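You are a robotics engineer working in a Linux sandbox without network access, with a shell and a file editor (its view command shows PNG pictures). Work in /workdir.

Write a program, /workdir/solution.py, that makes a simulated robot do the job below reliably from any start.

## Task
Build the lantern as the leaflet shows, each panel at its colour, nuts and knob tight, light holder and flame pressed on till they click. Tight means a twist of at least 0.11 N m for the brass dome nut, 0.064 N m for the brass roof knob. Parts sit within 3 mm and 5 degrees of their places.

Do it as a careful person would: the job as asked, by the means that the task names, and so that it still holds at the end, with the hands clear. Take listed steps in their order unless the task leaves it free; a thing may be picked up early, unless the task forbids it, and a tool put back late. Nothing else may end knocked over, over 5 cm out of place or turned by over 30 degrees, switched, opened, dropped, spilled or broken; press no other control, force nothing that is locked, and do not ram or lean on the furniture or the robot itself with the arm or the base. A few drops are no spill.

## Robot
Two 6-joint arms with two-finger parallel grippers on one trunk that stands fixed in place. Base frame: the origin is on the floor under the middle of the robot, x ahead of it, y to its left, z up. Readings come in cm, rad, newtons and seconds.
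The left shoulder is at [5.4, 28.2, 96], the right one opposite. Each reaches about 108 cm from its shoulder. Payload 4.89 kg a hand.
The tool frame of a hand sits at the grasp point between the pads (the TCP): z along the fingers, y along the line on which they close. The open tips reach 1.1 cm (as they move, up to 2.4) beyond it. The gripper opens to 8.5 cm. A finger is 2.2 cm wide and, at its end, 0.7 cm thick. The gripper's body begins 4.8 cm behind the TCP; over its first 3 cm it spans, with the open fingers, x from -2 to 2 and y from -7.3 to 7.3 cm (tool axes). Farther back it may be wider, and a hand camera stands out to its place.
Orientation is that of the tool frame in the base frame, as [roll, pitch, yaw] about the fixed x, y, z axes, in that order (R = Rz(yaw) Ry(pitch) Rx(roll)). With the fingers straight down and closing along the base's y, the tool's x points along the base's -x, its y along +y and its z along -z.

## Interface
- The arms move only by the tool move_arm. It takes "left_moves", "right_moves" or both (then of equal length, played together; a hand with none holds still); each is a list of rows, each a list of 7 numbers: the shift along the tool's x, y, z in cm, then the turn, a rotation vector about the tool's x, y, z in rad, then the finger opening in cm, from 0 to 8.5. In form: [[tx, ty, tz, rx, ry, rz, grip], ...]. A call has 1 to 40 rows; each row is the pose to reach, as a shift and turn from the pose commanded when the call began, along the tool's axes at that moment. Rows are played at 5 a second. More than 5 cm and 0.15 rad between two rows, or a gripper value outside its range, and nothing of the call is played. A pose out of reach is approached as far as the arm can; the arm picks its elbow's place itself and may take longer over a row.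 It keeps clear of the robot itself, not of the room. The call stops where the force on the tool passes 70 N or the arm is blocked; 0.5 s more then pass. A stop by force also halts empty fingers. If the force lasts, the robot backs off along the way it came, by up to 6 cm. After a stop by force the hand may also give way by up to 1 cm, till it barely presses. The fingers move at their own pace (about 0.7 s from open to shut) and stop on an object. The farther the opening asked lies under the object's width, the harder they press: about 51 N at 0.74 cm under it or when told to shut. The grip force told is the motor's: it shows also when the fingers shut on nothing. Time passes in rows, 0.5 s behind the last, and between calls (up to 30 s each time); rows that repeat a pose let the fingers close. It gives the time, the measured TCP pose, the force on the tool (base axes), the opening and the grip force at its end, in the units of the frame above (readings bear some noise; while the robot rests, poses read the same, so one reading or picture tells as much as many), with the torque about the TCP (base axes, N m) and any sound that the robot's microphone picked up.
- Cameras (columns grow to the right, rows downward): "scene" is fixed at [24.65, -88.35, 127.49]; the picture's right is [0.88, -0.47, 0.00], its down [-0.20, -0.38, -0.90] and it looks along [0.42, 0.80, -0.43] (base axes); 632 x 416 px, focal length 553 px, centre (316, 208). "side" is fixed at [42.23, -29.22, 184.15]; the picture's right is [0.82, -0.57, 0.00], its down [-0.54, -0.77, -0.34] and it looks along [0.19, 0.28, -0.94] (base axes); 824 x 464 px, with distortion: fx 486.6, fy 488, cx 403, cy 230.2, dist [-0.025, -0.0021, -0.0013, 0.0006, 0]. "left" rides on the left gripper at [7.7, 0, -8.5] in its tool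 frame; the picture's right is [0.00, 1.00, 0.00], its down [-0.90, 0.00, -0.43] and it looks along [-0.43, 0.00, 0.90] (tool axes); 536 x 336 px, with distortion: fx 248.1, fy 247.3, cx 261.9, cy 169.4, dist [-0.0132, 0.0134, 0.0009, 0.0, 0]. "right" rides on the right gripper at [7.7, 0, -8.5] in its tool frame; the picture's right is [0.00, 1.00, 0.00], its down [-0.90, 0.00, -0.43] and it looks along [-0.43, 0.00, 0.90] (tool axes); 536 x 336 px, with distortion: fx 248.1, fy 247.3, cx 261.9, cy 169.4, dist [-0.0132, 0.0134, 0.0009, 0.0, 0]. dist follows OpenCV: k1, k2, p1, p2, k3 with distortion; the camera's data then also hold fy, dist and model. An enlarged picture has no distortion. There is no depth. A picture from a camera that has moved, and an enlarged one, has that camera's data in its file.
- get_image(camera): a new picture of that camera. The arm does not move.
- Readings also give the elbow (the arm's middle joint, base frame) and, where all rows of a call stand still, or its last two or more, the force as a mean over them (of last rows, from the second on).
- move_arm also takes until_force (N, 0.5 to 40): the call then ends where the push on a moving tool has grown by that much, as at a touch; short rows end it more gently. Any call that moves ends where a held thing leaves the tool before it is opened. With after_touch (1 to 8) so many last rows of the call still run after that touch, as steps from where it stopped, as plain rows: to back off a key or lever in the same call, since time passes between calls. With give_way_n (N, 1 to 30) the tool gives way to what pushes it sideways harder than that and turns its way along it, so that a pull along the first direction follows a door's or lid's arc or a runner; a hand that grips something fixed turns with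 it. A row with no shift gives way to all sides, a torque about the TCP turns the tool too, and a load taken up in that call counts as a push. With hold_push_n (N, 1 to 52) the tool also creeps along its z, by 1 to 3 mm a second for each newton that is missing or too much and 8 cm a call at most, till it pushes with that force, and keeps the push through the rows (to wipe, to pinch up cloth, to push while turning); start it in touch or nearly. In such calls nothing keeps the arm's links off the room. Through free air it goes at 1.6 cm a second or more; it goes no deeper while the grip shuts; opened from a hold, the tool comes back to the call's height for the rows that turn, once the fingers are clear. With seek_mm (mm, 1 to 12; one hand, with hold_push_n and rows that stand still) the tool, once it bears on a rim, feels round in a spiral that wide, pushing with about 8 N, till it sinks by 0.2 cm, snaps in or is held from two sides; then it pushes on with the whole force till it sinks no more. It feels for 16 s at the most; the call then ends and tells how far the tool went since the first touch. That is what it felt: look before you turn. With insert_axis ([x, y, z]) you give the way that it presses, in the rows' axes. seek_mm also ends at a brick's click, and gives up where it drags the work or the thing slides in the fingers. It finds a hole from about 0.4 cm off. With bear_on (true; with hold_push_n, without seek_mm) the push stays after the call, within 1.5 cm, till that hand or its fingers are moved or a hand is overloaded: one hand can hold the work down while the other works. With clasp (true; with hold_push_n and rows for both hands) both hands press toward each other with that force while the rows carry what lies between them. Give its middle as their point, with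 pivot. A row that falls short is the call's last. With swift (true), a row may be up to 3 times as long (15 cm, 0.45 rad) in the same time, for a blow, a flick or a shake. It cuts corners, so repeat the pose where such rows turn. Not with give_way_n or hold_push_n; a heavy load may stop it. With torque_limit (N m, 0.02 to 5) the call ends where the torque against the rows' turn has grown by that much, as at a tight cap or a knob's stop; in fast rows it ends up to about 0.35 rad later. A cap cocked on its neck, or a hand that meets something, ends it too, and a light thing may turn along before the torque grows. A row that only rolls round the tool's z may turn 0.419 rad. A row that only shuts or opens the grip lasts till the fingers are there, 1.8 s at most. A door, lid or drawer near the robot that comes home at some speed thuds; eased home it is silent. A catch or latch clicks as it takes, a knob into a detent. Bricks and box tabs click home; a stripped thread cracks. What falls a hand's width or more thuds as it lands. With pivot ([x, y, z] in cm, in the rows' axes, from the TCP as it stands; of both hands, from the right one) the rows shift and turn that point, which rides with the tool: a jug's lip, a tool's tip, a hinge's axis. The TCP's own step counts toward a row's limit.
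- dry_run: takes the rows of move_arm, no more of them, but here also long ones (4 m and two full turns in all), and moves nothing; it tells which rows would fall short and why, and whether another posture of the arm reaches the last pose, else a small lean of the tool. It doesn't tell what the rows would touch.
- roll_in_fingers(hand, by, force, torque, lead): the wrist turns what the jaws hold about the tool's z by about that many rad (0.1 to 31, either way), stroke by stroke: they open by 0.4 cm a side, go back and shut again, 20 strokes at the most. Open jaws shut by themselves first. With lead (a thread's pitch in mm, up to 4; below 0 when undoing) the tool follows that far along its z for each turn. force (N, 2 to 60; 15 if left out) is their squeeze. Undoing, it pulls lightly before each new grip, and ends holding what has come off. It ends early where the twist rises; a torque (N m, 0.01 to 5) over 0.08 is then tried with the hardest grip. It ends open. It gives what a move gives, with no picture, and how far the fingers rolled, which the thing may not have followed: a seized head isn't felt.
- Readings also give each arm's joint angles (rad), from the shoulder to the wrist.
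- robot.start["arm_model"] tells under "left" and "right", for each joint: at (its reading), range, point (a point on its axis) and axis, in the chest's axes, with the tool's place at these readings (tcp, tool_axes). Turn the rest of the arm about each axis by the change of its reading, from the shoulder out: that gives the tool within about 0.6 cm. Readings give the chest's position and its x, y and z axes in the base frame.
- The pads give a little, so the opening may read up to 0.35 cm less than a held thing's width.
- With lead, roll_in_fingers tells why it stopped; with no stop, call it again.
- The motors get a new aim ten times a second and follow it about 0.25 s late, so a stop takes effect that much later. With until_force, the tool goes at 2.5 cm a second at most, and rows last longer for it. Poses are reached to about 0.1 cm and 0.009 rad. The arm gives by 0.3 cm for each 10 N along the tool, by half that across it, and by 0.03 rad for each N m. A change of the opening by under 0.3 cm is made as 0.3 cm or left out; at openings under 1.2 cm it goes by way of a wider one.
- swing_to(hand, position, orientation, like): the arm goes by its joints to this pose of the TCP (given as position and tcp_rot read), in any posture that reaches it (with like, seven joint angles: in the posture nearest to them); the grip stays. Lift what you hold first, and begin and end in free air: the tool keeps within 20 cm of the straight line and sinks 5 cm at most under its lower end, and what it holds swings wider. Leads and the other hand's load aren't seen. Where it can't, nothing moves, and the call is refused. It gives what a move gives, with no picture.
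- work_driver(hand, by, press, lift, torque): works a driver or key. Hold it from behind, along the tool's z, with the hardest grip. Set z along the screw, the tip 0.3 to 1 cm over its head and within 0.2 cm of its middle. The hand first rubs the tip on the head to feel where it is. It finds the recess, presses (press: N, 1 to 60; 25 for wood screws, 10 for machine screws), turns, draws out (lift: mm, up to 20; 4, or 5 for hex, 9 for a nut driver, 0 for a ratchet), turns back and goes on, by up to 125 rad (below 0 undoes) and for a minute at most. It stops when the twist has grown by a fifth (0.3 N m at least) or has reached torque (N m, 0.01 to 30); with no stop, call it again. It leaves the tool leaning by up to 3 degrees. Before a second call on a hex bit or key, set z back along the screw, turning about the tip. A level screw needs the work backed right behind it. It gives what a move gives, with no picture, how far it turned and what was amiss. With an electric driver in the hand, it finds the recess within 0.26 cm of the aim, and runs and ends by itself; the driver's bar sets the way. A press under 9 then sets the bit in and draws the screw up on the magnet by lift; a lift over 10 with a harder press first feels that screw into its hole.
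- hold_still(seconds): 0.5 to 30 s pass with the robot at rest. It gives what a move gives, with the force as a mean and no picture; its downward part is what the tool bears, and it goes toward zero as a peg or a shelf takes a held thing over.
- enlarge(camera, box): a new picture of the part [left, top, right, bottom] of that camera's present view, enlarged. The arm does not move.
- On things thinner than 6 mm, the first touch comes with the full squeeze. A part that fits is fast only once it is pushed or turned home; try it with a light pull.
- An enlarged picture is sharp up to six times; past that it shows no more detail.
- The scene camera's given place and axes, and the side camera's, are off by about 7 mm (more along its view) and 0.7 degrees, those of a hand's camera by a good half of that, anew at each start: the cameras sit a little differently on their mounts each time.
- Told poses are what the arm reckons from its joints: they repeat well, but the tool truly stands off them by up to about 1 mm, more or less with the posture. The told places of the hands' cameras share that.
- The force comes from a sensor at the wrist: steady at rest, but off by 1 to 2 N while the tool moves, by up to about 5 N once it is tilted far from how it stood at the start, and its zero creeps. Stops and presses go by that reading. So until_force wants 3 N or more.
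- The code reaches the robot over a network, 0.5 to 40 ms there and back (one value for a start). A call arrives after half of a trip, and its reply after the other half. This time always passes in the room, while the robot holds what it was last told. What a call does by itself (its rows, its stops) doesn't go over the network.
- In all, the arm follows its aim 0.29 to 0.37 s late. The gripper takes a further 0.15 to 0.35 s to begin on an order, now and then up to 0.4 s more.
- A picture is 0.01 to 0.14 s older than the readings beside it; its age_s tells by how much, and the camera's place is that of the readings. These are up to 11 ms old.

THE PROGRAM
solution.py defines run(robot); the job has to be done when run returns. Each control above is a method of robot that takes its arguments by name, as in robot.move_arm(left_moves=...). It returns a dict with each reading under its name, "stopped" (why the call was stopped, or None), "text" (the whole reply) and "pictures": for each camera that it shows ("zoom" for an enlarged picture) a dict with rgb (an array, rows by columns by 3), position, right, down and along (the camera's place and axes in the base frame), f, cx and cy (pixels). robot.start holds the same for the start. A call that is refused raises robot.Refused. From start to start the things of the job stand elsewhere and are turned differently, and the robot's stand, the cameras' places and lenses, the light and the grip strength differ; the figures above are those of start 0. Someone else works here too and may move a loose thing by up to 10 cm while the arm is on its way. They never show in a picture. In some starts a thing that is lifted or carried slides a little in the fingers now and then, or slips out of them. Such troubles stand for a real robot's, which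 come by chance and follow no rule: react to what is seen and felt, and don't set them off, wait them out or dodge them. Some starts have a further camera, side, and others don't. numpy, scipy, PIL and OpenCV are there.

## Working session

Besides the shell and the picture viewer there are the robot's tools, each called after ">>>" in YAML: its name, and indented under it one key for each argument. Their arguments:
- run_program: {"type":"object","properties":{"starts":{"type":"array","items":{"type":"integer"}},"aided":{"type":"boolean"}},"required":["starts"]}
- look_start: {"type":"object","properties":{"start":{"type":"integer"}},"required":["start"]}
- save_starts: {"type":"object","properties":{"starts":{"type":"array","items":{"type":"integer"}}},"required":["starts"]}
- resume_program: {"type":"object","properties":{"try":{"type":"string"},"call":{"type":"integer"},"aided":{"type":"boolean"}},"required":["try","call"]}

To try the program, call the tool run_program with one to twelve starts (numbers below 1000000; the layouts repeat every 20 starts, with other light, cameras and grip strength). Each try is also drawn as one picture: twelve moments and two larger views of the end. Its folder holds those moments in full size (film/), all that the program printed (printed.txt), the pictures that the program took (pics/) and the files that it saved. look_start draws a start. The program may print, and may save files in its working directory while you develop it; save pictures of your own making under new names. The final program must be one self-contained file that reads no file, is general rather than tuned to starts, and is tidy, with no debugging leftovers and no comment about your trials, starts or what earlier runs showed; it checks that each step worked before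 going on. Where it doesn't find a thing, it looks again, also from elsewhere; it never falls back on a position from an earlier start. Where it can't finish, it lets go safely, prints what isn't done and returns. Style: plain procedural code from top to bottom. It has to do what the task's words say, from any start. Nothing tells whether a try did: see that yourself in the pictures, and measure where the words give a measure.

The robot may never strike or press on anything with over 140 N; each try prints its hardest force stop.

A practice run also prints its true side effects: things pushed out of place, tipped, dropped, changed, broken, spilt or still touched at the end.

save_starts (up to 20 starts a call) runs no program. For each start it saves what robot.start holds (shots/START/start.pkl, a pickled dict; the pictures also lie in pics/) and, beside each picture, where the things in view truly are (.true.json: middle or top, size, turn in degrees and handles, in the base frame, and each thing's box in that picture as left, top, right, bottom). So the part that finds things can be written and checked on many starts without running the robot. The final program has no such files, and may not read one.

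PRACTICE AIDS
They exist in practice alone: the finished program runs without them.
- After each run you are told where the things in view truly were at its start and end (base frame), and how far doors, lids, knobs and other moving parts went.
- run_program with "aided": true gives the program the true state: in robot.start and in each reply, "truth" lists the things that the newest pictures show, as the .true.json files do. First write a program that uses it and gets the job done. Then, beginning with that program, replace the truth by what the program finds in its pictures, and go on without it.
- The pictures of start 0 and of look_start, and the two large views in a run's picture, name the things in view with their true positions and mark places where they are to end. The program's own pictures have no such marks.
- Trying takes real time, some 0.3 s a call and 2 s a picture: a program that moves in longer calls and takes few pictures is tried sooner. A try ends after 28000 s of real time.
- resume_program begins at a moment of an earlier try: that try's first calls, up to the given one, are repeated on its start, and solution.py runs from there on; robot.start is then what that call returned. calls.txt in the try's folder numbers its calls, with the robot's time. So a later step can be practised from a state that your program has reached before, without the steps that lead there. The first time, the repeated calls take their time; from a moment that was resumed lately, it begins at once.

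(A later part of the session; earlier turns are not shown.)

```bash
cd /workdir && sed -n 1,420p src/handle.py
```

```text
# ---------------------------------------------------------------- getting about

BODY = [box((-5.4, 0), 3.0, (-11.7, -8.0)), box((0, 9.5), 1.7, (-11.3, -8.0)), box(3.8, 3.8, (-16.0, -10.0)),
        box(5.0, 5.0, (-30.0, -16.0))]  # the hand behind its knuckles, in tool axes
JOINT_RADIUS = 5.5
TABLE_SIDE = 60.0                       # the table's half-width
LOW = 5.0                               # a load this high over the trays clears all but the tall parts
OUTWARD = {'left': vec(0, 1, 0), 'right': vec(0, -1, 0)}


def hand_boxes(width):
    """Corners of boxes, in tool axes, that cover the hand at this opening; the two pads come first."""
    y, tip = width / 2, tip_reach(width)
    finger = box(1.15, (y, y + 0.9), (tip - 3.9, tip)), box(1.8, (y, y + 3.0), (-4.8, tip - 3.6))
    return np.array([piece * (1, side, 1) for piece in finger for side in (1, -1)] + [box(2.0, 6.5 + 0.1 * width, (-10.0, -4.8))] + BODY)


def filled(pieces):
    """Points all through the boxes round these pieces."""
    grids = [np.meshgrid(*[np.linspace(low, high, int((high - low) / 1.3) + 2) for low, high in zip(piece.min(0), piece.max(0))])
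             for piece in pieces]
    return np.concatenate([np.stack(grid, -1).reshape(-1, 3) for grid in grids])


def obstacles():
    """Points on the leaflet, the lantern and the tall loose parts."""
    leaflet = [S['leaflet'] + (z / 2, y, z) for y in range(-22, 23, 2) for z in range(0, 28, 2)]
    return np.concatenate([leaflet, apply(S['base'], filled(RIM + RODS + S['built'])), *S['things'].values()])


def box_gap(boxes, points):
    gaps = np.maximum(0, np.maximum(boxes.min(1)[:, None] - points, points - boxes.max(1)[:, None]))
    return float(np.sqrt((gaps ** 2).sum(2).min()))


def hand_gap(G, width, points):
    """How far a hand with its tool at G stays from these points."""
    return box_gap(hand_boxes(width), apply(inv(G), points))


def clearance(hand, G, width, points):
    """How far hand and wrist stay from these points, from what stands beside the table and, the pads apart, from its top."""
    joints = posture(hand, G)[3]
    beside = np.maximum(TABLE_SIDE - np.abs(joints[:, 1] - S['leaflet'][1]), joints[:, 2] - TABLE - 14).min()
    wrist = min(np.linalg.norm(points - joints[:, None], axis=2).min(), joints[:, 2].min() - TRAY - 2.5, beside) - JOINT_RADIUS
    return min(hand_gap(G, width, points), wrist, apply(G, hand_boxes(width)[2:])[..., 2].min() - TRAY)


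def within_reach(hand, T):
    """T with the fingers tipped away from the shoulder as far as it takes to get there."""
    axis = np.cross(level(bearing(T[:3, 3] - S['shoulder', hand])), UP)
    tipped = [shifted(T, np.r_[0, 0, 0, a * axis]) for a in np.arange(0, 0.9, 0.05)]
    return next((M for M in tipped if posture(hand, M)[0] > 0.6), tipped[-1])


def skyline():
    return TABLE + max(piece[:, 2].max() for piece in RODS + S['built'])


def safe_height(hand, T):
    """The TCP height at which the hand, turned like T, and its load pass over everything."""
    lowest_point = (np.r_[hand_boxes(0.0), hand_boxes(8.5)] @ T[2, :3]).min() - 1.3
    if S['held', hand]:
        kind, H = S['held', hand]
        lowest_point = min(lowest_point, lowest(kind, T @ H) - T[2, 3] - 3.0)
    return skyline() - lowest_point


def above(hand, T, height=0.0):
    """A pose over T in which the hand and its load clear everything."""
    M = T
    for _ in range(2):
        height = max(T[2, 3], height, safe_height(hand, M))
        M = within_reach(hand, at_height(T, height))
    return M


def keep_low(hand, T):
    """Takes a load toward T close over the table, where it has not far to fall, while the way is clear. True if it gets there."""
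    (kind, H), start, tall, base = S['held', hand], S['aim', hand], obstacles(), S['base'][:3, 3]
    if lowest(kind, start @ H) > TRAY + LOW + 1.5:
        return False
    direct = norm((T[:3, 3] - base)[:2]) > 9 and lowest(kind, T @ H) < TRAY + LOW + 1.5
    stop = T[:3, 3] if direct else base + (-3, np.copysign(16.5, start[1, 3] - base[1]), 0)
    legs = [raised(G, TRAY + LOW - lowest(kind, G @ H)) for G in (start, frame(stop, start[:3, :3]), frame(stop, T[:3, :3]))]
    way = []
    for A, B in zip([legs[0]] + legs, legs):
        poses = between(hand, A, B, 1.5, 0.14)
        clear = [reachable(hand, G) and lowest(kind, G @ H) > TRAY + LOW - 2 and clearance(hand, G, opening(hand), tall) > 1.5
                 and box_gap(corners_of(kind)[None], apply(inv(G @ H), tall)) > 2.0 for G in poses]
        way += poses[:(clear + [False]).index(False)][-1:]
        if not all(clear):
            direct = False
            break
    if way:
        go(hand, *way)
    return direct


def travel(hand, T, grip=None, alone=True):
    """Up, across and down to T. Unless the hands are to meet, the other one gets out of the way first."""
    if alone:
        park(OTHER[hand])
    if not (S['held', hand] and keep_low(hand, T)):
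        start = S['aim', hand]
        height = max(safe_height(hand, M) for M in [start] + between(hand, start, T, 200, 0.3))
        if start[2, 3] < height - 0.2:
            go(hand, above(hand, start, height))
        go(hand, above(hand, T, height), grip=grip)
    if norm(S['aim', hand] - T) > 0.01:
        go(hand, T)


def park(hand):
    """Takes a hand to its own side; with a load it stays over the table."""
    place = S['leaflet'] - (14, 0, 0) + 34 * OUTWARD[hand] if S['held', hand] else vec(50, 0, 0) + 49 * OUTWARD[hand]
    home = within_reach(hand, at_height(down(place), 108))
    if norm(S['aim', hand] - home) > 0.5:
        travel(hand, home, alone=False)


def lower(hand, distance, limit=4.0, step=0.3, way=-UP):
    """Goes straight down, or along way, until something is felt. Returns how much of the distance is left."""
    goal = S['aim', hand][:3, 3] + distance * way
    for _ in range(int(np.ceil(distance / step / 40))):
        start = S['aim', hand]
        left = (goal - start[:3, 3]) @ way
        shifts = np.linspace(0, left, int(abs(left) / step) + 2)[1:41]
        if play(hand, [frame(d * way) @ start for d in shifts], until_force=limit)['stopped']:
            break
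    return float((goal - tcp(hand)[:3, 3]) @ way)


def settle(hand, T, tolerance=0.04):
    """Works off what the hand, or the foot of its load, is left beside where the pose T would have it, and a wide load's turn."""
    kind, H = S['held', hand] or (None, np.eye(4))
    for n in range(7):
        now, aim = tcp(hand), S['aim', hand]
        askew = kind and n < 3 and size_of(kind) * np.abs(rotvec(T[:3, :3] @ now[:3, :3].T) * (0.4, 0.4, 1)).max() > 0.06
        miss = (T - now if askew else (T - now) @ H)[:3, 3] * (1, 1, 0)
        if askew:
            S['aim', hand] = frame(aim[:3, 3], now[:3, :3])
        elif norm(miss) < tolerance:
            break
        there = frame(aim[:3, 3] + miss, (T if askew else aim)[:3, :3])
        play(hand, [raised(there, 0.2), there])


def ease(hand):
    """Lifts the hand until it no longer presses."""
    for _ in range(4):
        if force(hand)[2] > 2.5:
            play(hand, [raised(S['aim', hand], 0.03 * force(hand)[2])] * 2)
    S['aim', hand] = frame(tcp(hand)[:3, 3], S['aim', hand][:3, :3])


def set_fingers(hand, width):
    S['grip', hand] = min(8.5, width)
    play(hand, [S['aim', hand]] * 3)


def let_go(hand, spare=1.2):
    if S['held', hand]:
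        part_with(hand)
    set_fingers(hand, opening(hand) + spare)


# ---------------------------------------------------------------- looking for things

# Expected errors of a pose, and how far the edges are sought in each round when it is only roughly known.
FIRM, LOOSE, ASKEW = (0.3, 0.3, 0.15, 0.01, 0.01, 0.03), (0.6, 0.6, 0.5, 0.06, 0.06, 0.25), (0.6, 0.6, 0.6, 0.3, 0.3, 0.3)
COARSE = (0.8, 0.6, 0.4, 0.25, 0.15, 0.08, 0.05)
LOOK_ALIKES = ('flame', 'nut', 'knob')
# Where the hands look from: x and y from where the base stood, and the height.
LOOKOUTS = {'right': [(-8, -27, 104), (-17, -36, 106), (2, -32, 100), (-14, -6, 106), (-14, 20, 104), (-10, -52, 106)],
            'left': [(-13, 32, 110), (-20, 22, 110), (-4, 34, 104), (-18, 44, 108), (-12, 6, 106)]}
SPACES = {'right': [(-14, -30, 106), (-10, -48, 106), (-14, 4, 106)], 'left': [(-12, 6, 106), (-16, 20, 108)]}


def lookout(hand, place):
    return within_reach(hand, down(S['leaflet'] * (1, 1, 0) - (14.5, 0, 0) + place))


def lookouts(kind):
    """Hands and tool poses from which to survey the table, beginning where this part is laid out."""
    if 'leaflet' not in S:
        return [('right', down(p)) for p in ((62, -14, 110), (72, -20, 104), (58, -30, 112), (62, 0, 108))]
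    hands = ('left', 'right') if kind in ('post', *SIDES) else ('right', 'left')
    return [(hand, lookout(hand, place)) for hand in hands for place in LOOKOUTS[hand]]


def hand_for(p):
    """The hand that is to look closely at this place: the right one, unless the left gets there more easily."""
    slack = {hand: posture(hand, down(p + 8 * UP))[0] for hand in OTHER}
    return 'right' if slack['right'] > min(2.0, slack['left']) else 'left'


def alike(kind):
    return LOOK_ALIKES if kind in LOOK_ALIKES else (kind,)


def is_loose(kind, T):
    """False for parts of the lantern, drawings on the leaflet, places out of reach, and where nothing would bear a part."""
    if 'leaflet' not in S:
        return True
    p, high = middle(kind, T), lowest(kind, T) - TABLE
    if np.abs(apply(inv(S['base']), p)[:2]).max() < 7:
        borne = high > 1.3 or size_of(kind) > 5
    else:
        borne = -0.8 < high < 3.4 and abs(p[1] - S['leaflet'][1]) < TABLE_SIDE - 2
    on_leaflet = p[0] > S['leaflet'][0] + (3.5 if S['attempt'] else -1.0) and abs(p[1] - S['leaflet'][1]) < 22
    built = any(norm(p - middle(other, S['base'] @ P)) < 1.8 for other, P in S['done'] if other in alike(kind))
    return borne and not (on_leaflet or built) and posture(hand_for(p), down(p))[0] > -12


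def take_stock(view, kinds):
    """Notes where tall parts stand, as the hands have to keep clear of them."""
    for kind in kinds:
        found = [T for score, T in detect(view, kind, STANDING[kind], on_level(view, view['centre'], GROUND), 24)
                 if score > 0.45 and is_loose(kind, T) and (kind != 'roof' or score > 0.55 and gleam(T, [view]) > 0.55)]
        for n, T in enumerate(found[:4 if kind == 'post' else 1]):
            S['things'][kind, n] = apply(T, filled([corners_of(kind)]))


def strike_off(kind, T):
    """Forgets where a part stood that is about to be taken; of a post, the pin that it stood on remains."""
    for (other, n), points in list(S['things'].items()):
        if other == kind and (kind != 'post' or norm(points.mean(0) - middle(kind, T)) < 2.5):
            del S['things'][kind, n]
            if kind == 'post':
                S['things']['pin', n] = vec(*points.mean(0)[:2], TRAY) + box(0.4, 0.4, (0, 2))


def survey(hand, T):
    """A wide view from this pose."""
    travel(hand, T, grip=None if S['held', hand] else 8.5)
    view = look(hand)
    S.setdefault(('grey', hand), table_grey([view]))
    if hand == 'right' and ('roof', 0) in S['things']:
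        take_stock(view, ['roof'])
    return view


def likely(view, kind, centre, radius, least):
    """The few poses round centre in which the view seems most to show the part. After trouble it may lie anyhow, also on the lantern."""
    fallen = (S['attempt'] > 0 or least < 0.4) and 'leaflet' in S
    rests = [T for group in (STANDING, LYING, FALLEN, ON_EDGE, PROPPED)[:5 if fallen else 2] for T in group.get(kind, [])]
    areas = [(vec(*centre[:2], GROUND), radius, 3)]
    if fallen and norm((S['base'][:3, 3] - centre)[:2]) < radius + 5:
        areas += [(apply(S['base'], z * UP), 4, 1) for z in (BASE_FLOOR, 4.2, FRAME_TOP)]
    found = []
    for place, reach, count in areas:
        hits = [(score - 0.1 * norm((middle(kind, T) - centre)[:2]) / radius, T)
                for score, T in detect(view, kind, rests, place, reach) if score > least and is_loose(kind, T)]
        found += sorted(hits, key=lambda hit: -hit[0])[:count]
    return [T for _, T in sorted(found, key=lambda hit: -hit[0])]


def spot(kind, least):
    """Yields likely poses of a loose part: first near where it was last, then wherever a hand's camera can see."""
    if S['last'] is not None:
        last, p = S['last'], middle(kind, S['last'])
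        hand = hand_for(p)
        if lowest(kind, last) < TRAY + 2.5:
            yield raised(last, (GROUND - lowest(kind, last)) * (norm((p - S['base'][:3, 3])[:2]) > 9))
        for yaw in (0.0, 1.6, -1.6):
            T = above(hand, down(p, bearing(p - S['shoulder', hand]) + yaw), skyline() + 9)
            yield from likely(survey(hand, T), kind, p, 13, least)
        yield last
    for hand, T in lookouts(kind):
        view = survey(hand, T)
        yield from likely(view, kind, on_level(view, view['centre'], GROUND), 26, least)


def rests_near(kind, floor, half, views):
    """Fits the part, in each way that it can rest, within half of a point of the floor. Gives how well each suits, and its pose."""
    small, found = kind in LOOK_ALIKES, []
    ways = [(FALLEN, LOOSE)] if small else [(rests, ASKEW) for rests in (STANDING, FALLEN, ON_EDGE, PROPPED)]
    for rests, spread in [(STANDING, LOOSE), (LYING, ASKEW)] + ways:
        for _, T in match(views, kind, rests[kind], floor, half)[:1 + (small or rests is PROPPED)] if kind in rests else ():
            share, T = measure(kind, T, views, spread, COARSE)
            usual = (0.04 if small else 0.1) * (rests is STANDING and spread is LOOSE)
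            found.append(((share + agreement(kind, T, views) + usual) * (share > 0.25), T))
    return found


def identify(kind, guess, half, views):
    """The rest of the part, within half of the guess, that suits these views best. Returns how sure that is, and the pose."""
    z = lowest(kind, guess)
    quality, T = max([(0.0, guess)] + rests_near(kind, vec(*middle(kind, guess)[:2], z), half, views), key=lambda f: f[0])
    p = middle(kind, T)
    if any(rival > quality and norm((middle(other, P) - p)[:2]) < 1.25
           for other in alike(kind) if other != kind for rival, P in rests_near(other, vec(*p[:2], z), 1.2, views)):
        return 0.0, T
    if kind == 'post':
        T = turned_over(kind, T) if T[2, 2] < 0 else T
        T = measure(kind, by_notches(T, views), views, LOOSE)[1] if T[2, 2] > 0.85 else T
    if kind == 'roof' and T[2, 2] > 0.9 and gleam(T, views) < 0.3:
        quality -= 0.5
    if kind == 'nut' and T[2, 2] > 0.9 and shows_bore(T, views):
        T = measure(kind, turned_over(kind, T), views, LOOSE)[1]
    if norm(T[:3, 2] - UP) * min(size_of(kind), 7) < (0.5 if kind in SIDES or kind in LOOK_ALIKES else 0.25):
        T = frame(middle(kind, T) - middle(kind, flatten(T))) @ flatten(T)
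    return quality, by_strip(kind, T, views) if kind in SIDES and T[2, 2] < 0.97 else T


def examine(kind, guess, half):
    """Measures a part, which is within half of the guess, from close by. Returns how sure that is, its pose and the views."""
    p = middle(kind, guess)
    hand, views = hand_for(p), []
    for yaw in (QUARTER, 0.0):
        travel(hand, above(hand, down(p, yaw)), grip=None if S['held', hand] else 8.5)
        views.append(look(hand, p, size_of(kind) + half))
    return *identify(kind, guess, half, views), views


def locate(kind):
    """Finds a loose part. Returns its pose and close views of it."""
    for least, enough in ((0.45, 0.9), (0.32, 0.75)):
        tried, best = [], (enough, None, None)
        for guess in spot(kind, least):
            if all(norm(middle(kind, guess) - p) > 1.0 for p in tried):
                tried.append(middle(kind, guess))
                quality, T, views = examine(kind, guess, max(2.2, 0.6 * size_of(kind)))
                quality -= 0.1 * sum(norm(G[:3, 3] - middle(kind, T)) < size_of(kind) + 3 for G in S['failed'][1:])
                if quality > best[0] and is_loose(kind, T):
                    best = quality, T, views
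                if best[0] > 1.1:
                    break
        if best[1] is not None:
            return best[1:]
    raise Trouble('the %s is not to be found' % kind)


def calibrate(hand, kind, floor=None):
    """Finds how the hand's camera really sits, from views all round of one part, which may stand at a known height. Returns its pose."""
    for guess in spot(kind, 0.4):
        target = middle(kind, guess)
        ahead = bearing(target - S['shoulder', hand])
        views = []
        for yaw, lean in ((1.5, 0), (1.2, 0.4), (0, 0.45), (-1.2, 0.4), (-1.5, 0), (0, 0)):
            T = down(target, ahead + yaw, lean)
            T[:3, 3] -= T[:3, 2] * (safe_height(hand, T) + 0.5 - target[2]) / np.cos(lean)
            travel(hand, within_reach(hand, T))
            views.append(look(hand, target, size_of(kind) + 0.5))
        matches = match(views[-1:], kind, STANDING[kind], vec(*target[:2], guess[2, 3]), 2.0)
        start = at_height(matches[0][1] if matches else guess, floor or GROUND)
        x, share = fit(MODELS[kind], lambda x, view: inv(view['told'] @ shifted(np.eye(4), x)) @ shifted(start, np.r_[x[6:9], 0, 0, x[9]]),
                       [0.4] * 3 + [0.01] * 3 + [1.0, 1.0, 0.002 if floor else 0.4, 0.15], views, (1.4, 1.2, 1.0, 0.8, 0.6, 0.4, 0.25, 0.15, 0.1, 0.06))
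        if share > 0.5:
            S['fix', hand] = shifted(np.eye(4), x)
            return shifted(start, np.r_[x[6:9], 0, 0, x[9]])
    raise Trouble('the %s is not to be found' % kind)


# ---------------------------------------------------------------- choosing a grip

# Where a standing part is gripped: its width there, and the height of the fingertips over its foot.
GRIPS = {'holder': (4.5, 0.3), 'light': (3.8, 1.0), 'flame': (1.28, 0.3), 'post': (2.2, 7.8), 'frame': (3.81, -0.2),
         'nut': (1.75, 0.3), 'roof': (2.36, 2.9), 'knob': (2.2, 0.6)}
# A part on its side: its width, how far from its foot it is gripped, and the tilt from which it rights itself when stood up.
SIDE_GRIPS = {'flame': (1.28, 0.8, 0.2), 'nut': (1.75, 1.1, 0.25), 'knob': (2.2, 1.7, 0.05), 'light': (3.8, 1.4, 0.5),
              'post': (2.2, 9.5, 0.0), 'roof': (7.38, 0.9, 0.7)}
# A panel by its faces: the lean of the fingers in its plane, and how far aside and how high their tips are.
FACE_GRIPS = [(0, 0, 7.9), (0.3, -1.2, 8.0), (0.6, -2.3, 8.1), (0, 1.8, 9.0), (0, 0, 9.8), (1.05, 2.0, 5.5), (0.9, 2.0, 5.5), (1.2, 2.0, 5.5),
              (QUARTER, 2.0, 5.0), (2.1, 2.0, 4.5), (2.6, 1.5, 3.6), (np.pi, 0, 4.0), (np.pi, 0, 2.2), (0.6, 1.5, 8.0)]
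BESIDE_PANEL = np.concatenate([filled([box(1.1, (3.9, 6.1), (0, POST_HEIGHT)), box(0.3, (4.7, 5.3), (0, ROD_TOP - BASE_FLOOR))]) * (1, side, 1)
                               for side in (1, -1)])                    # its posts and their rods, in a panel's frame
MOST_LEAN = 1.05                        # beyond this the hand's body would touch the table
PANEL_WIDTH = 8.6                       # a little more than the jaws open by themselves


def tips_at(p, yaw, lean, width):
    """The tool pose that puts the middle of the fingertips at p."""
    return down(p, yaw, lean) @ frame((0, 0, -tip_reach(width)))


def face_grips():
    """Costs and tool poses, in a panel's frame, of the grips on its faces."""
    return [(0.08 * n, tips_at((0, -side * y, z), camera * side * QUARTER, camera * lean, 0.3))
            for n, (lean, y, z) in enumerate(FACE_GRIPS) for side in ((1, -1) if y else (1,)) for camera in (1, -1)]


def edge_grips(kind, T):
    """Costs and tool poses that put one fingertip on the top beside a flat panel, and the other just over it."""
    floor, grips = TABLE if lowest(kind, T) < TABLE + 3 else lowest(kind, T), []
    for side, along in ((side, along) for side in (1, -1) for along in (0, -3, 3)):
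        near, far = (apply(T, (0, side * y, PANEL_HEIGHT / 2 + along)) for y in (PANEL_WIDTH / 2, -PANEL_WIDTH / 2))
        across, tilt = level(bearing(far - near)), np.arcsin(np.clip((far[2] + 0.65 - floor) / 8.5, 0.08, 0.6))
        R = rot(tilt * np.cross(across, UP))
        centre = vec(*near[:2], floor) - 0.5 * across + R @ (4.25 * across)
        grips += [(2 * tilt + 0.3 * abs(near[2] - floor) + 0.1 * abs(along), frame(centre, R) @ tips_at((0, 0, 0), bearing(across) + a, 0, 8.5))
                  for a in (QUARTER, -QUARTER)]
    return grips


def rubbing(T, G):
    """Tool poses that rub the lower fingertip along the top against the flat panel at T, and lay the other one down beyond it."""
    side = np.sign(G[2, 1])
    across, tilt = level(bearing(side * G[:3, 1])), np.arcsin(abs(G[2, 1]))
    tip = frame(apply(G, (0, -4.25 * side, tip_reach(8.5))))
    along = apply(inv(T), tip[:3, 3])[2]
    near, far = sorted((apply(T, (0, y, along)) - tip[:3, 3] for y in (PANEL_WIDTH / 2, -PANEL_WIDTH / 2)), key=across.dot)
    way, turn = 0.7 + max(0.0, near[2]) * np.tan(tilt), 0.02 + tilt - np.arcsin(np.clip(far[2] - 0.3, 0, 5) / 8.5)
    return [shifted(tip, np.r_[(way + 0.8 * t) * across, turn * np.clip(1.6 * t - 0.5, 0, 1) * np.cross(UP, across)]) @ inv(tip) @ G
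            for t in np.linspace(0, 1, 26)]


def side_grips(kind, T, yaw):
    """Ways to grip a part that has fallen with its foot toward yaw: leaning over its head to stand it up, or else just to move it."""
    (width, along, slack), tilt = SIDE_GRIPS[kind], float(np.arccos(np.clip(T[2, 2], -1, 1)))
    P = frame(R=rz(yaw + np.pi) @ rot([0, tilt, 0]))
    P = frame(middle(kind, T) - middle(kind, P)) @ P
    best, p = np.clip(tilt - MOST_LEAN - slack, 0, 0.6), apply(P, along * UP)
    p[2] = max(lowest(kind, P) + 0.12, p[2] - 1.8)
    small = kind in LOOK_ALIKES and tilt < 2.8
    leans = [(lean, camera) for lean in {best, 0.0, 0.35, -0.35, 0.7, -0.6, 0.9, -0.9} for camera in (1, -1)]
    grips = [(2 * abs(skew) + 0.2 * abs(lean - best) + 1.2 * (tilt - lean > MOST_LEAN + slack + 0.01 or camera < 0 and kind != 'post'), P,
```

```bash
cd /workdir && sed -n 420,813p src/handle.py
```

```text
    grips = [(2 * abs(skew) + 0.2 * abs(lean - best) + 1.2 * (tilt - lean > MOST_LEAN + slack + 0.01 or camera < 0 and kind != 'post'), P,
              tips_at(p + 1.1 * abs(np.sin(lean)) * UP, yaw + skew + np.pi * (camera < 0), camera * lean, width), width)
             for lean, camera in leans for skew in (0, 0.15, -0.15) + (0.4, -0.4, 0.7, -0.7) * small]
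    length, p = np.ptp(corners_of(kind)[:, 2]), vec(*middle(kind, P)[:2], p[2])
    return grips + [(2.2 + 0.3 * abs(lean), P, tips_at(p + 1.1 * abs(np.sin(lean)) * UP, yaw + camera * QUARTER, lean, length), length)
                    for lean, camera in leans if small]                 # by its ends


def ways_to_grip(kind, T):
    """The ways to close the fingers on a part at rest: (cost, the part's pose, the tool's pose, the width gripped)."""
    if kind in SIDES:
        by_faces = [(cost, T, T @ G, 0.3) for cost, G in face_grips()] if abs(T[2, 0]) < 0.92 else []
        return by_faces + [(cost + 2, T, G, PANEL_WIDTH) for cost, G in edge_grips(kind, T) if abs(T[2, 0]) > 0.85]
    if T[2, 2] < 0.85 and kind in SIDE_GRIPS:
        ends = [T, turned_over(kind, T)] if kind == 'post' and T[2, 2] < 0.15 else [T]
        return [grip for P in ends for turn in (np.arange(12) * np.pi / 6 if P[2, 2] < -0.97 else [0])
                for grip in side_grips(kind, P, bearing(-P[:3, 2]) + turn)]
    width, height = GRIPS[kind]
    if kind == 'frame':
        return [(0.0, T, T @ tips_at(5.1 * level(a) + height * UP, a + b, 0, width), width) for a in SIDES.values() for b in (QUARTER, -QUARTER)]
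    yaws = SIDES.values() if kind in ('post', 'roof') else np.arange(24) * np.pi / 12
    return [(abs(lean), T, T @ tips_at((height + 0.9 * abs(lean)) * UP, a, lean, width), width) for a in yaws for lean in (0, 0.4, -0.4, 0.75, -0.75)]


def is_ready(hand, kind, H, goals):
    """Whether a part that sits in this hand at H can be brought straight to one of the goals. The left hand sets only panels."""
    if kind in SIDES:
        suits = H[2, 2] < -0.8 and hand_gap(inv(H), 1.5, BESIDE_PANEL) > 0.1
    else:
        slid = kind in LOOK_ALIKES and apply(inv(H), tip_reach(1.5) * UP)[2] > GRIPS[kind][1] + 0.6
        suits = hand == 'right' and H[2, 2] < -0.95 and not slid
    return suits and any(reachable(hand, raised(T @ inv(H), 2.5)) for T in goals)


def detour(hand, kind, H, width, goals):
    """The cost of the handling that is still needed with a part that sits in this hand at H."""
    if is_ready(hand, kind, H, goals):
        return 0.1 * min(abs(posture(hand, T @ inv(H))[2]) for T in goals)
    if kind in SIDES:
        giving = apply(inv(H), filled(hand_boxes(width)))
        return 1.5 if hand == 'left' and all(hand_gap(G, 2.4, giving) > 0.3 for _, G in face_grips()[:2]) else 3.5
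    return 1.5 + 0.3 * (hand == 'left')


def way_out(G):
    """The direction from which the fingers come: from above, unless they close aslant."""
    return UP if abs(G[2, 1]) < 0.05 else -G[:3, 2]


def choose_grip(kind, T, views, goals):
    """The grip that leaves most room and least work. Returns the hand, the part's pose, the tool's, the width and the opening, or None."""
    floor, tall = lowest(kind, T), obstacles()
    rooms = [room(view, vec(*middle(kind, T)[:2], floor + 0.6), size_of(kind) + 4, (kind, T)) for view in views]
    options = [(cost + detour(hand, kind, inv(G) @ P, width, goals) + 0.05 * abs(posture(hand, G)[2]) + 0.5 * max(0, G[:3, 2] @ OUTWARD[hand])
                + sum(norm(G - other) < 1.0 for other in S['failed']), hand, P, G, width)
               for cost, P, G, width in ways_to_grip(kind, T) for hand in OTHER if G[2, 2] < 0.05 and reachable(hand, G, frame(3 * way_out(G)) @ G)]
    least, best = np.inf, None
    for cost, hand, P, G, width in sorted(options, key=lambda option: option[0]):
        for spare in (1.4, 0.7) if cost < least else ():
            gap = min(8.5, width + spare)
            lows = [G] + (rubbing(P, G)[-1:] if width == PANEL_WIDTH else [])
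            free = min(clearance(hand, frame(d * way_out(G)) @ M, gap, tall) for M in lows for d in (0, 3, 7, 11))
            tips = np.concatenate([apply(M, filled(hand_boxes(gap)[:2])) for M in lows])
            tips = tips[tips[:, 2] < floor + 1.8]
            bare = np.mean([np.clip(distance(tips).min(), -0.7, 0.7) for distance in rooms]) if len(tips) else 0.7
            total = cost + 0.4 * (1.4 - spare) + 0.7 - bare + 1.5 * max(0, 0.8 - free) + 2.0 * (bare < 0.05 and len(S['failed']) > 0)
            if total < least and (free > 0.3 and bare > -0.25 * len(S['failed']) if width == PANEL_WIDTH else free > 0.05):
                least, best = total, (hand, P, G, width, gap)
    return best


# ---------------------------------------------------------------- taking, handing over and putting down

def is_slack(hand, kind):
    """Whether the fingers press on nothing. The tea light is held too gently to tell."""
    return kind != 'light' and S['now'][hand + '_gripper_force'] < 2.0


def close_on(hand, kind, T, G, width):
    """Shuts the fingers on the part at T. The hand is near G, and the pads draw the part in line with them."""
    for squeeze in (8.2, 7.9, 7.6) if width == PANEL_WIDTH else [width - 0.14 if kind == 'light' else 0.0]:      # the tea light's shell is thin
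        set_fingers(hand, squeeze)
        if S['now'][hand + '_gripper_force'] > 15:
            break
    if abs(opening(hand) - width) > (0.8 if width == PANEL_WIDTH else 0.27) or is_slack(hand, kind):
        raise Trouble('the fingers did not close on the %s' % kind)
    miss, H, tips = inv(tcp(hand)) @ G, inv(G) @ T, frame(tip_reach(width) * UP)
    if abs(H[1, 2]) < 0.9:
        H = tips @ frame(R=rot(np.arcsin(H[1, 2]) * unit(np.cross((0, 1, 0), H[:3, 2])))) @ inv(tips) @ H
    S['held', hand] = kind, frame(miss[:3, 3] * (1, 0, 1), rot(rotvec(miss[:3, :3]) * (0, 1, 0))) @ H
    S['width', hand] = opening(hand)


def straddle(hand, kind, T):
    """Gets the fingers round a flat panel's edges; pressing on the top spreads them. Returns the poses of the panel and the tool."""
    poses = rubbing(T, S['aim', hand])
    go(hand, poses[0], step=0.2)
    play(hand, poses[:1] * 8 + poses, hold_push_n=16 + force(hand)[2])
    G = tcp(hand)
    across = level(bearing(G[:3, 1]))
    return frame(((apply(G, tip_reach(8.5) * UP) - middle(kind, T)) @ across) * across) @ T, G


def hand_with_room(path, width, tall):
    """A hand that can follow these tool poses, coming down to the first and going up from the last, or None."""
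    poses = path + [raised(G, d) for G in (path[0], path[-1]) for d in (4, 8, 12)]
    return next((hand for hand in ('right', 'left') if reachable(hand, *poses) and all(clearance(hand, G, width, tall) > 0.05 for G in poses)), None)


def drag(kind, T, views):
    """Draws a flat panel under the fingertips over bare top, toward the open table in front of the lantern."""
    p, tall, body = middle(kind, T), obstacles(), apply(T, filled([corners_of(kind)]))
    rooms = [room(view, p, 22, (kind, T)) for view in views + [look(views[0]['camera'])]]
    turns, options = bearing(S['base'][:3, 0]) + np.arange(24) * np.pi / 12, []
    for shift in (d * level(a) for a in turns for d in (3.5, 7)):
        covered = [np.mean(np.max([distance(body + t * shift) for distance in rooms], 0) < 0.5) for t in (0.3, 0.7, 1.15)]
        cost = 10 * sum(covered) + max(0, 10 - np.linalg.norm(tall - p - shift - 7 * UP, axis=1).min()) \
            + 0.15 * norm(np.abs(p + shift - S['leaflet'] + (26.5, 0, 0))[:2] - (0, 13)) + max(0, S['leaflet'][0] - 28 - p[0] - shift[0])
        for q in apply(T, [(0, y, z) for y in (-2.8, 0, 2.8) for z in (2, 6, 10)]):
            tried = sum(norm(apply(G, 2.4 * UP) - q - shift) < 2.5 for G in S['failed'])
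            options.append((cost + tried + 0.3 * norm(q - p - 3 * unit(shift)) + 0.7 * (q[2] - p[2]), q + 0.15 * UP, shift))
    for _, q, shift in sorted(options, key=lambda option: option[0])[:60]:
        for G in (tips_at(q + 1.1 * abs(np.sin(lean)) * UP, yaw, lean, 2.0) for lean in (0, 0.4, -0.4) for yaw in turns[::3]):
            hand = hand_with_room([frame(t * shift) @ G for t in (0, 0.5, 1)], 2.0, tall)
            if hand:
                S['failed'].append(frame(shift) @ G)
                travel(hand, raised(G, 3.0), grip=2.0)
                push = max(1.0, 5 + force(hand)[2])
                if lower(hand, 3.8, 3.0, 0.25) < 1.6:
                    play(hand, [frame(t * shift) @ S['aim', hand] for t in np.linspace(-0.3, 1, 30).clip(0)], hold_push_n=push)
                    S['last'] = frame(shift) @ T
                return True
    return False


def nudge(kind, T):
    """Pushes a part that the fingers cannot get round aside with their tips, rather to where there is more room."""
    p, tall, options = middle(kind, T), obstacles(), []
    turns = bearing(S['base'][:3, 0]) + np.arange(24) * np.pi / 12
    for way in map(level, turns[::2]):
        behind = vec(*p[:2], lowest(kind, T) + 0.15) + (((apply(T, corners_of(kind)) - p) @ way).min() - 1.5) * way
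        space = box_gap(corners_of(kind)[None], apply(inv(T), tall - 2.5 * way))
        cost = sum(norm(apply(G, 2.4 * UP) - behind) < 1.5 for G in S['failed']) - min(space, 4) - 3 * way[0] * (p[0] < S['leaflet'][0] - 25)
        options += [(cost + abs(lean), tips_at(behind + 1.1 * abs(np.sin(lean)) * UP, yaw, lean, 0), way)
                    for yaw in turns for lean in (0, 0.4, -0.4, 0.8, -0.8)]
    for _, G, way in sorted(options, key=lambda option: option[0]):
        hand = hand_with_room([frame(d * way) @ G for d in (0, 0.8, 1.6)], 0.0, tall)
        if hand:
            S['failed'].append(G)
            travel(hand, raised(G, 3.0), grip=0.0)
            if lower(hand, 3.4, 3.0, 0.25) < 1.2:
                go(hand, raised(S['aim', hand], 0.1))
                lower(hand, 2.8, way=way)
            return True
    return False


def take(kind, T, views, goals):
    """Grips a part that was just measured, with whichever hand suits, and lifts it a little."""
    strike_off(kind, T)
    S['last'] = T
    choice, flat = choose_grip(kind, T, views, goals), kind in SIDES and abs(T[2, 0]) > 0.85
    shift = (choice is None or (len(S['failed']) + 1) % (3 if flat else 4) == 0) and not (kind in ('post', *SIDES) and T[2, 2] > 0.97)
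    if shift and (drag(kind, T, views) if flat else nudge(kind, T)) or choice is None:
        raise Trouble('the %s lies where no hand can take it' % kind)
    hand, T, G, width, gap = choice
    S['failed'].append(G)
    out, pads = way_out(G), apply(G, np.concatenate(hand_boxes(gap)[:2]))
    rest = 0.8 + (apply(T, corners_of(kind)) @ out).max() - (pads @ out).min()
    travel(hand, above(hand, frame(rest * out) @ G), grip=gap)
    S['around'] = [] if is_ready(hand, kind, inv(G) @ T, goals) or kind in SIDES else [(look(hand), middle(kind, T), (kind, T))]
    go(hand, frame(rest * out) @ G)
    sight = [look(hand, apply(G, (0, 0, 2)), min(size_of(kind), 5) + 1)]
    share, now = measure(kind, T, sight, FIRM)
    if share < 0.25 or norm(now[:3, 3] - T[:3, 3]) > 0.5:
        raise Trouble('the %s is no longer where it was seen' % kind)
    now = measure(kind, now, views + sight * 2, FIRM, (0.2, 0.15, 0.08, 0.05))[1]
    deeper = 0.45 if pads[:, 2].min() < lowest(kind, T) + 0.15 and kind != 'frame' else 0.0      # then the tips feel for the top
    T, G = (frame(middle(kind, now) - middle(kind, T)) @ M for M in (T, G))
    settle(hand, frame(rest * out) @ G, 0.06)
    short = lower(hand, (S['aim', hand] - G)[:3, 3] @ out + deeper, 3.0, 0.2 if deeper else 0.35, -out)
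    if short > deeper + max(0.0, lowest(kind, T) - pads[:, 2].min()) + min(0.15 + 0.15 * len(S['failed']), 0.7):
        raise Trouble('something is in the way of the fingers at the %s' % kind)
    if deeper or short > 0.15:
        go(hand, raised(S['aim', hand], 0.1))
    if width == PANEL_WIDTH:
        T, G = straddle(hand, kind, T)
    close_on(hand, kind, T, G, width)
    if lower(hand, 3.0, 4.0 if kind in LOOK_ALIKES else 25.0, 0.5, UP) > 1.5:
        let_go(hand)
        raise Trouble('the %s is stuck' % kind)
    S['failed'].pop()


def check_hold(hand, least=0.3):
    """Measures how the load sits in the fingers now; it may have slid down or tipped in them. Of a panel, only the edge would show."""
    kind, H = S['held', hand]
    if opening(hand) < S['width', hand] - 0.25 or is_slack(hand, kind):
        raise Trouble('the %s slipped out of the fingers' % part_with(hand))
    if kind in SIDES:
        return H
    view = look(hand, middle(kind, tcp(hand) @ H), size_of(kind) + 1.0, past_load=False)
    pivot = frame((0, 0, 1.5), rot([0, np.arctan2(-tcp(hand)[2, 0], -tcp(hand)[2, 2]), 0]))      # its z is the way that things slide

    def refit(slide, tip, spread, reaches, bonus):
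        def sits(x):
            return pivot @ shifted(frame(slide * UP, rot([0, tip, 0])), x) @ inv(pivot) @ H

        x, share = fit(MODELS[kind], lambda x, view: inv(eye(view)) @ view['tool'] @ sits(x), spread, [view], reaches)
        return share + bonus, share, sits(x * (1, 0, 1, 1, 1, 1))      # the pads keep it centred

    slides = np.arange(0, min(3.0, size_of(kind)), 0.7)
    tries = [refit(0, 0, (0.005, 0.15, 0.04, 0.005, 0.012, 0.02), COARSE[3:], 0.12)]
    if tries[0][1] < 0.75:
        tries += [refit(slide, 0, (0.005, 0.15, 0.5, 0.005, 0.012, 0.02), COARSE[1:], 0) for slide in slides]
    if kind in ('post', *LOOK_ALIKES) and max(share for _, share, _ in tries) < 0.4:
        tries += [refit(slide, tip, (0.05, 0.15, 0.5, 0.005, 0.15, 0.02), COARSE[1:], -0.1) for slide in slides[::2] for tip in (0, 0.15, -0.15)]
    _, share, now = max(tries, key=lambda t: t[0])
    if share < least:
        raise Trouble('the %s does not sit in the fingers as it should' % kind)
    S['held', hand] = kind, now if share > 0.3 else H
    return S['held', hand][1]


def bring(hand, T, least=0.3):
    """Lowers the load to 2.5 over the pose T, looking how it sits. Returns the tool pose that would put it at T."""
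    go(hand, raised(T @ inv(check_hold(hand, least)), 2.5))
    G = T @ inv(check_hold(hand, least))
    go(hand, raised(G, 2.5))
    return G


def ways_to_set_down(kind, H):
    """Costs and orientations of the tool that stand the load up, or else lay it down with its head to the robot."""
    angle = np.arctan2(H[0, 2], -H[2, 2])
    upright, flat = (np.clip(a, -MOST_LEAN, MOST_LEAN) for a in (-angle, np.copysign(QUARTER, angle) - angle))
    leans = [(0.0, -angle)] * int(abs(angle) < MOST_LEAN or kind == 'post') + [(4.0, flat), (7.0, flat / 2)]
    if kind in SIDE_GRIPS and MOST_LEAN < abs(angle) < MOST_LEAN + SIDE_GRIPS[kind][2] + 0.12:
        leans.append((0.3, upright))
    if abs(H[1, 2]) > 0.9:              # held by its ends
        leans = [(4.0, 0.0)]
    turns = [(cost, down((0, 0, 0), yaw, lean)) for cost, lean in leans for yaw in np.arange(-np.pi, np.pi, np.pi / 10)]
    return [(cost + (G @ H)[0, 2] * (cost > 1) + 0.1 * abs(bearing(-G[:3, 0])), G) for cost, G in turns]


def open_spaces(hand):
    """Yields wide views, with a point to begin at and the part that is gone from them: first the one from over where the load lay."""
    if S['around']:
        yield S['around'].pop()
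    for place in SPACES[hand]:
        yield survey(hand, lookout(hand, place)), lookout(hand, place)[:3, 3], None


def free_place(hand):
    """A pose in which the load rests on a bare piece of top, back from the table's edge, that the right hand can get at."""
    (kind, H), tall, best = S['held', hand], obstacles(), (np.inf, None)
    ways = ways_to_set_down(kind, H)
    for view, point, gone in open_spaces(hand):
        centre = vec(*point[:2], TRAY)
        distance = room(view, centre, 30, gone)
        spots = ground(centre, 16, 1.0, TRAY).reshape(-1, 3)
        spots = spots[(spots[:, 0] > S['leaflet'][0] - 30.5) & (distance(spots) > 1.0)]
        options = []
        for cost, G in ways if len(spots) else ():
            G = frame(-vec(*middle(kind, G @ H)[:2], lowest(kind, G @ H))) @ G
            load, body = apply(G @ H, filled([corners_of(kind)])), apply(G, filled(hand_boxes(opening(hand) + 1.2)))
            if apply(G, hand_boxes(opening(hand) + 1.2)[2:])[..., 2].min() < 0:
                continue
            bare = np.min([distance(spots + (*xy, 0)) - margin for points, margin in ((load, 3.5), (body[body[:, 2] < 3.5], 0.8))
                           for xy in np.unique(np.round(points[:, :2]), axis=0)], 0)
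            costs = cost + 1.5 * np.maximum(0, -bare) - 0.2 * np.minimum(bare, 2) + 0.02 * np.linalg.norm(spots - centre, axis=1) \
                + 0.06 * np.maximum(0, S['leaflet'][0] - 23 - spots[:, 0])
            options += [(c, frame(p) @ G, p) for c, p in zip(costs, spots)]
        for cost, G, p in sorted(options, key=lambda option: option[0]):
            if cost > best[0]:
                break
            if reachable(hand, G, raised(G, 10), spare=1.0) and reachable('right', down(p + 11 * UP), spare=2.5) and \
                    np.linalg.norm((tall - p)[:, :2], axis=1).min() > 5 and clearance(hand, raised(G, 1), opening(hand) + 1.2, tall) > 1.0:
                best = cost, G @ H
        if best[0] < 1.5 + min(cost for cost, _ in ways):
            break
    if best[1] is None:
        raise Trouble('there is no free place to put the %s' % kind)
    return best[1]


def set_down(hand):
    """Puts the load on a free place, upright if the grip allows."""
    kind = S['held', hand][0]
    check_hold(hand, 0)
    T = free_place(hand)
    travel(hand, raised(T @ inv(S['held', hand][1]), LOW))
    bring(hand, T, 0)
    lower(hand, 5.0, 3.0, 0.25)
    let_go(hand)
    go(hand, raised(S['aim', hand] @ frame((0, 0, -5.0 if kind == 'post' else -3.5)), 0.5))


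def meeting(giver, goals):
    """Where the other hand can take over a panel. Returns the panel's pose, the grip on it and tool poses to see its faces from."""
    (kind, H), taker, tall = S['held', giver], OTHER[giver], obstacles()
    giving = apply(inv(H), filled(hand_boxes(opening(giver) + 0.5)))
    grips = sorted(((cost + detour(taker, kind, inv(G), 0.3, goals) + sum(norm(G - other) < 1.0 for other in S['failed']), G)
                    for cost, G in face_grips() if hand_gap(G, 2.4, giving) > 0.3), key=lambda grip: grip[0])
    swings = [np.zeros(3)] + [a * level(b) for a in (0.3, 0.6, 0.9) for b in np.arange(8) * np.pi / 4]
    places = [(0.03 * back + 0.04 * up, vec(S['leaflet'][0] - back, S['base'][1, 3] + 14.5, skyline() + up)) for back in (19, 23, 27) for up in (2, 5, 9)]
    options = []
    for cost, grip in grips[:4]:
        for swing in swings:
            for yaw in np.arange(12) * np.pi / 6:
                P = frame(R=rot(swing)) @ down((0, 0, 0), yaw) @ inv(grip)
                gives, takes = (P @ inv(H))[:3, 2], (P @ grip)[:3, 2]
                strain = 1.5 * norm(swing) + 2 * max(0, gives[2] + 0.4) + (gives - takes) @ OUTWARD[giver] - 0.3 * gives[0]
                options += [(cost + strain + extra, frame(p - middle(kind, P)) @ P, grip) for extra, p in places]
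    for _, P, grip in sorted(options, key=lambda option: option[0]):
        own, G = [P @ inv(H) @ frame((0, 0, -d)) for d in (0, 10)], P @ grip
        if not (reachable(giver, *own, spare=1.0) and reachable(taker, G, G @ frame((0, 0, -7)), spare=1.0)):
            continue
        other = apply(P, giving)
        sights = [V for V in (G @ frame((0, 0, -7), rz(a)) for a in (QUARTER, -QUARTER))
                  if V[:3, 0] @ own[0][:3, 2] > -0.5 and reachable(taker, V) and abs(posture(taker, V)[2] - posture(taker, G)[2]) < 2
                  and clearance(taker, V, 2.4, other) > 1.5]
        if sights and min(clearance(giver, M, opening(giver), tall) for M in own) > 2 and min(clearance(taker, M, 2.4, tall) for M in [G] + sights) > 2:
            return P, grip, sights
    raise Trouble('the hands cannot meet to pass the %s panel' % kind)


def hand_over(giver, goals, anyway=True):
    """Shows a panel to the other hand, which takes it over unless it may as well stay where it is."""
    kind, H, taker = S['held', giver][0], check_hold(giver), OTHER[giver]
    T, grip, sights = meeting(giver, goals)
    near = T @ grip @ frame((0, 0, -7))
    aside = frame(22 * OUTWARD[taker]) @ near
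    S['failed'].append(grip)
    travel(giver, T @ inv(H))
    travel(taker, aside, grip=2.4, alone=False)
    T, views = tcp(giver) @ check_hold(giver), []
    try:
        go(taker, near)
        for V in sights + [near]:
            go(taker, V)
            views.append(look(taker, middle(kind, T), 7.5))
            views[-1]['fingers'] += [apply(inv(eye(views[-1])) @ tcp(giver), piece) for piece in finger_shapes(opening(giver))]
        pads = frame(apply(tcp(giver), (0, 0, 1.5)), tcp(giver)[:3, :3])
        for tips in ((0,), (0.2, -0.2, 0.4, -0.4)):
            guesses = [raised(pads @ frame(R=rot([0, tip, 0])) @ inv(pads) @ T, -slide) for tip in tips for slide in (0, 1, 2, 3)]
            share, P = max((measure(kind, guess, views, ASKEW, COARSE) for guess in guesses), key=lambda m: m[0])
            if share > 0.6:
                break
        if share < 0.35:
            raise Trouble('the %s panel is not in the %s hand as it should be' % (kind, giver))
        righted = by_strip(kind, P, views)
        S['held', giver] = kind, inv(tcp(giver)) @ righted
        if righted is not P or is_ready(giver, *S['held', giver], goals) and not anyway:
            S['failed'].pop()
            return
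        if hand_gap(P @ grip, 2.4, apply(tcp(giver), filled(hand_boxes(opening(giver))))) < 0.1:
            raise Trouble('the %s panel has slid in the fingers' % kind)
        go(taker, P @ grip @ frame((0, 0, -5.5)))
        if lower(taker, 5.5, way=(P @ grip)[:3, 2]) > 1.0:
            raise Trouble('something is in the way of the fingers at the %s panel' % kind)
        close_on(taker, kind, P, P @ grip, 0.3)
        S['failed'].pop()
        let_go(giver, 2.0)
        if S['width', giver] > 7:       # the jaws open no wider, so the panel is drawn out of them lengthwise
            lower(taker, 8.0, 30.0, 0.5, P[:3, 2] * np.sign(grip[2, 3] - PANEL_HEIGHT / 2))
    finally:
        if S['held', taker]:
            go(giver, S['aim', giver] @ frame((0, 0, -10)))
            park(giver)
        else:
            set_fingers(taker, 2.4)
            go(taker, near, aside)


def carrier():
    return next((hand for hand in OTHER if S['held', hand]), None)


def fetch(kind, goals):
    """Gets a part into a hand so that it can be brought to one of the goals. After trouble it is looked at, or now and then gripped anew."""
    anew = carrier() and (S['attempt'] % 3 == 0 or kind in SIDES)
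    for _ in range(8):
        hand = carrier()
        if not hand:
            take(kind, *locate(kind), goals)
        elif is_ready(hand, *S['held', hand], goals) and not anew:
            return
        elif kind in SIDES:
            hand_over(hand, goals, S['attempt'] % 3 == 0)
        else:
            set_down(hand)
        anew = False
    raise Trouble('the %s does not come to sit right in the hand' % kind)
```

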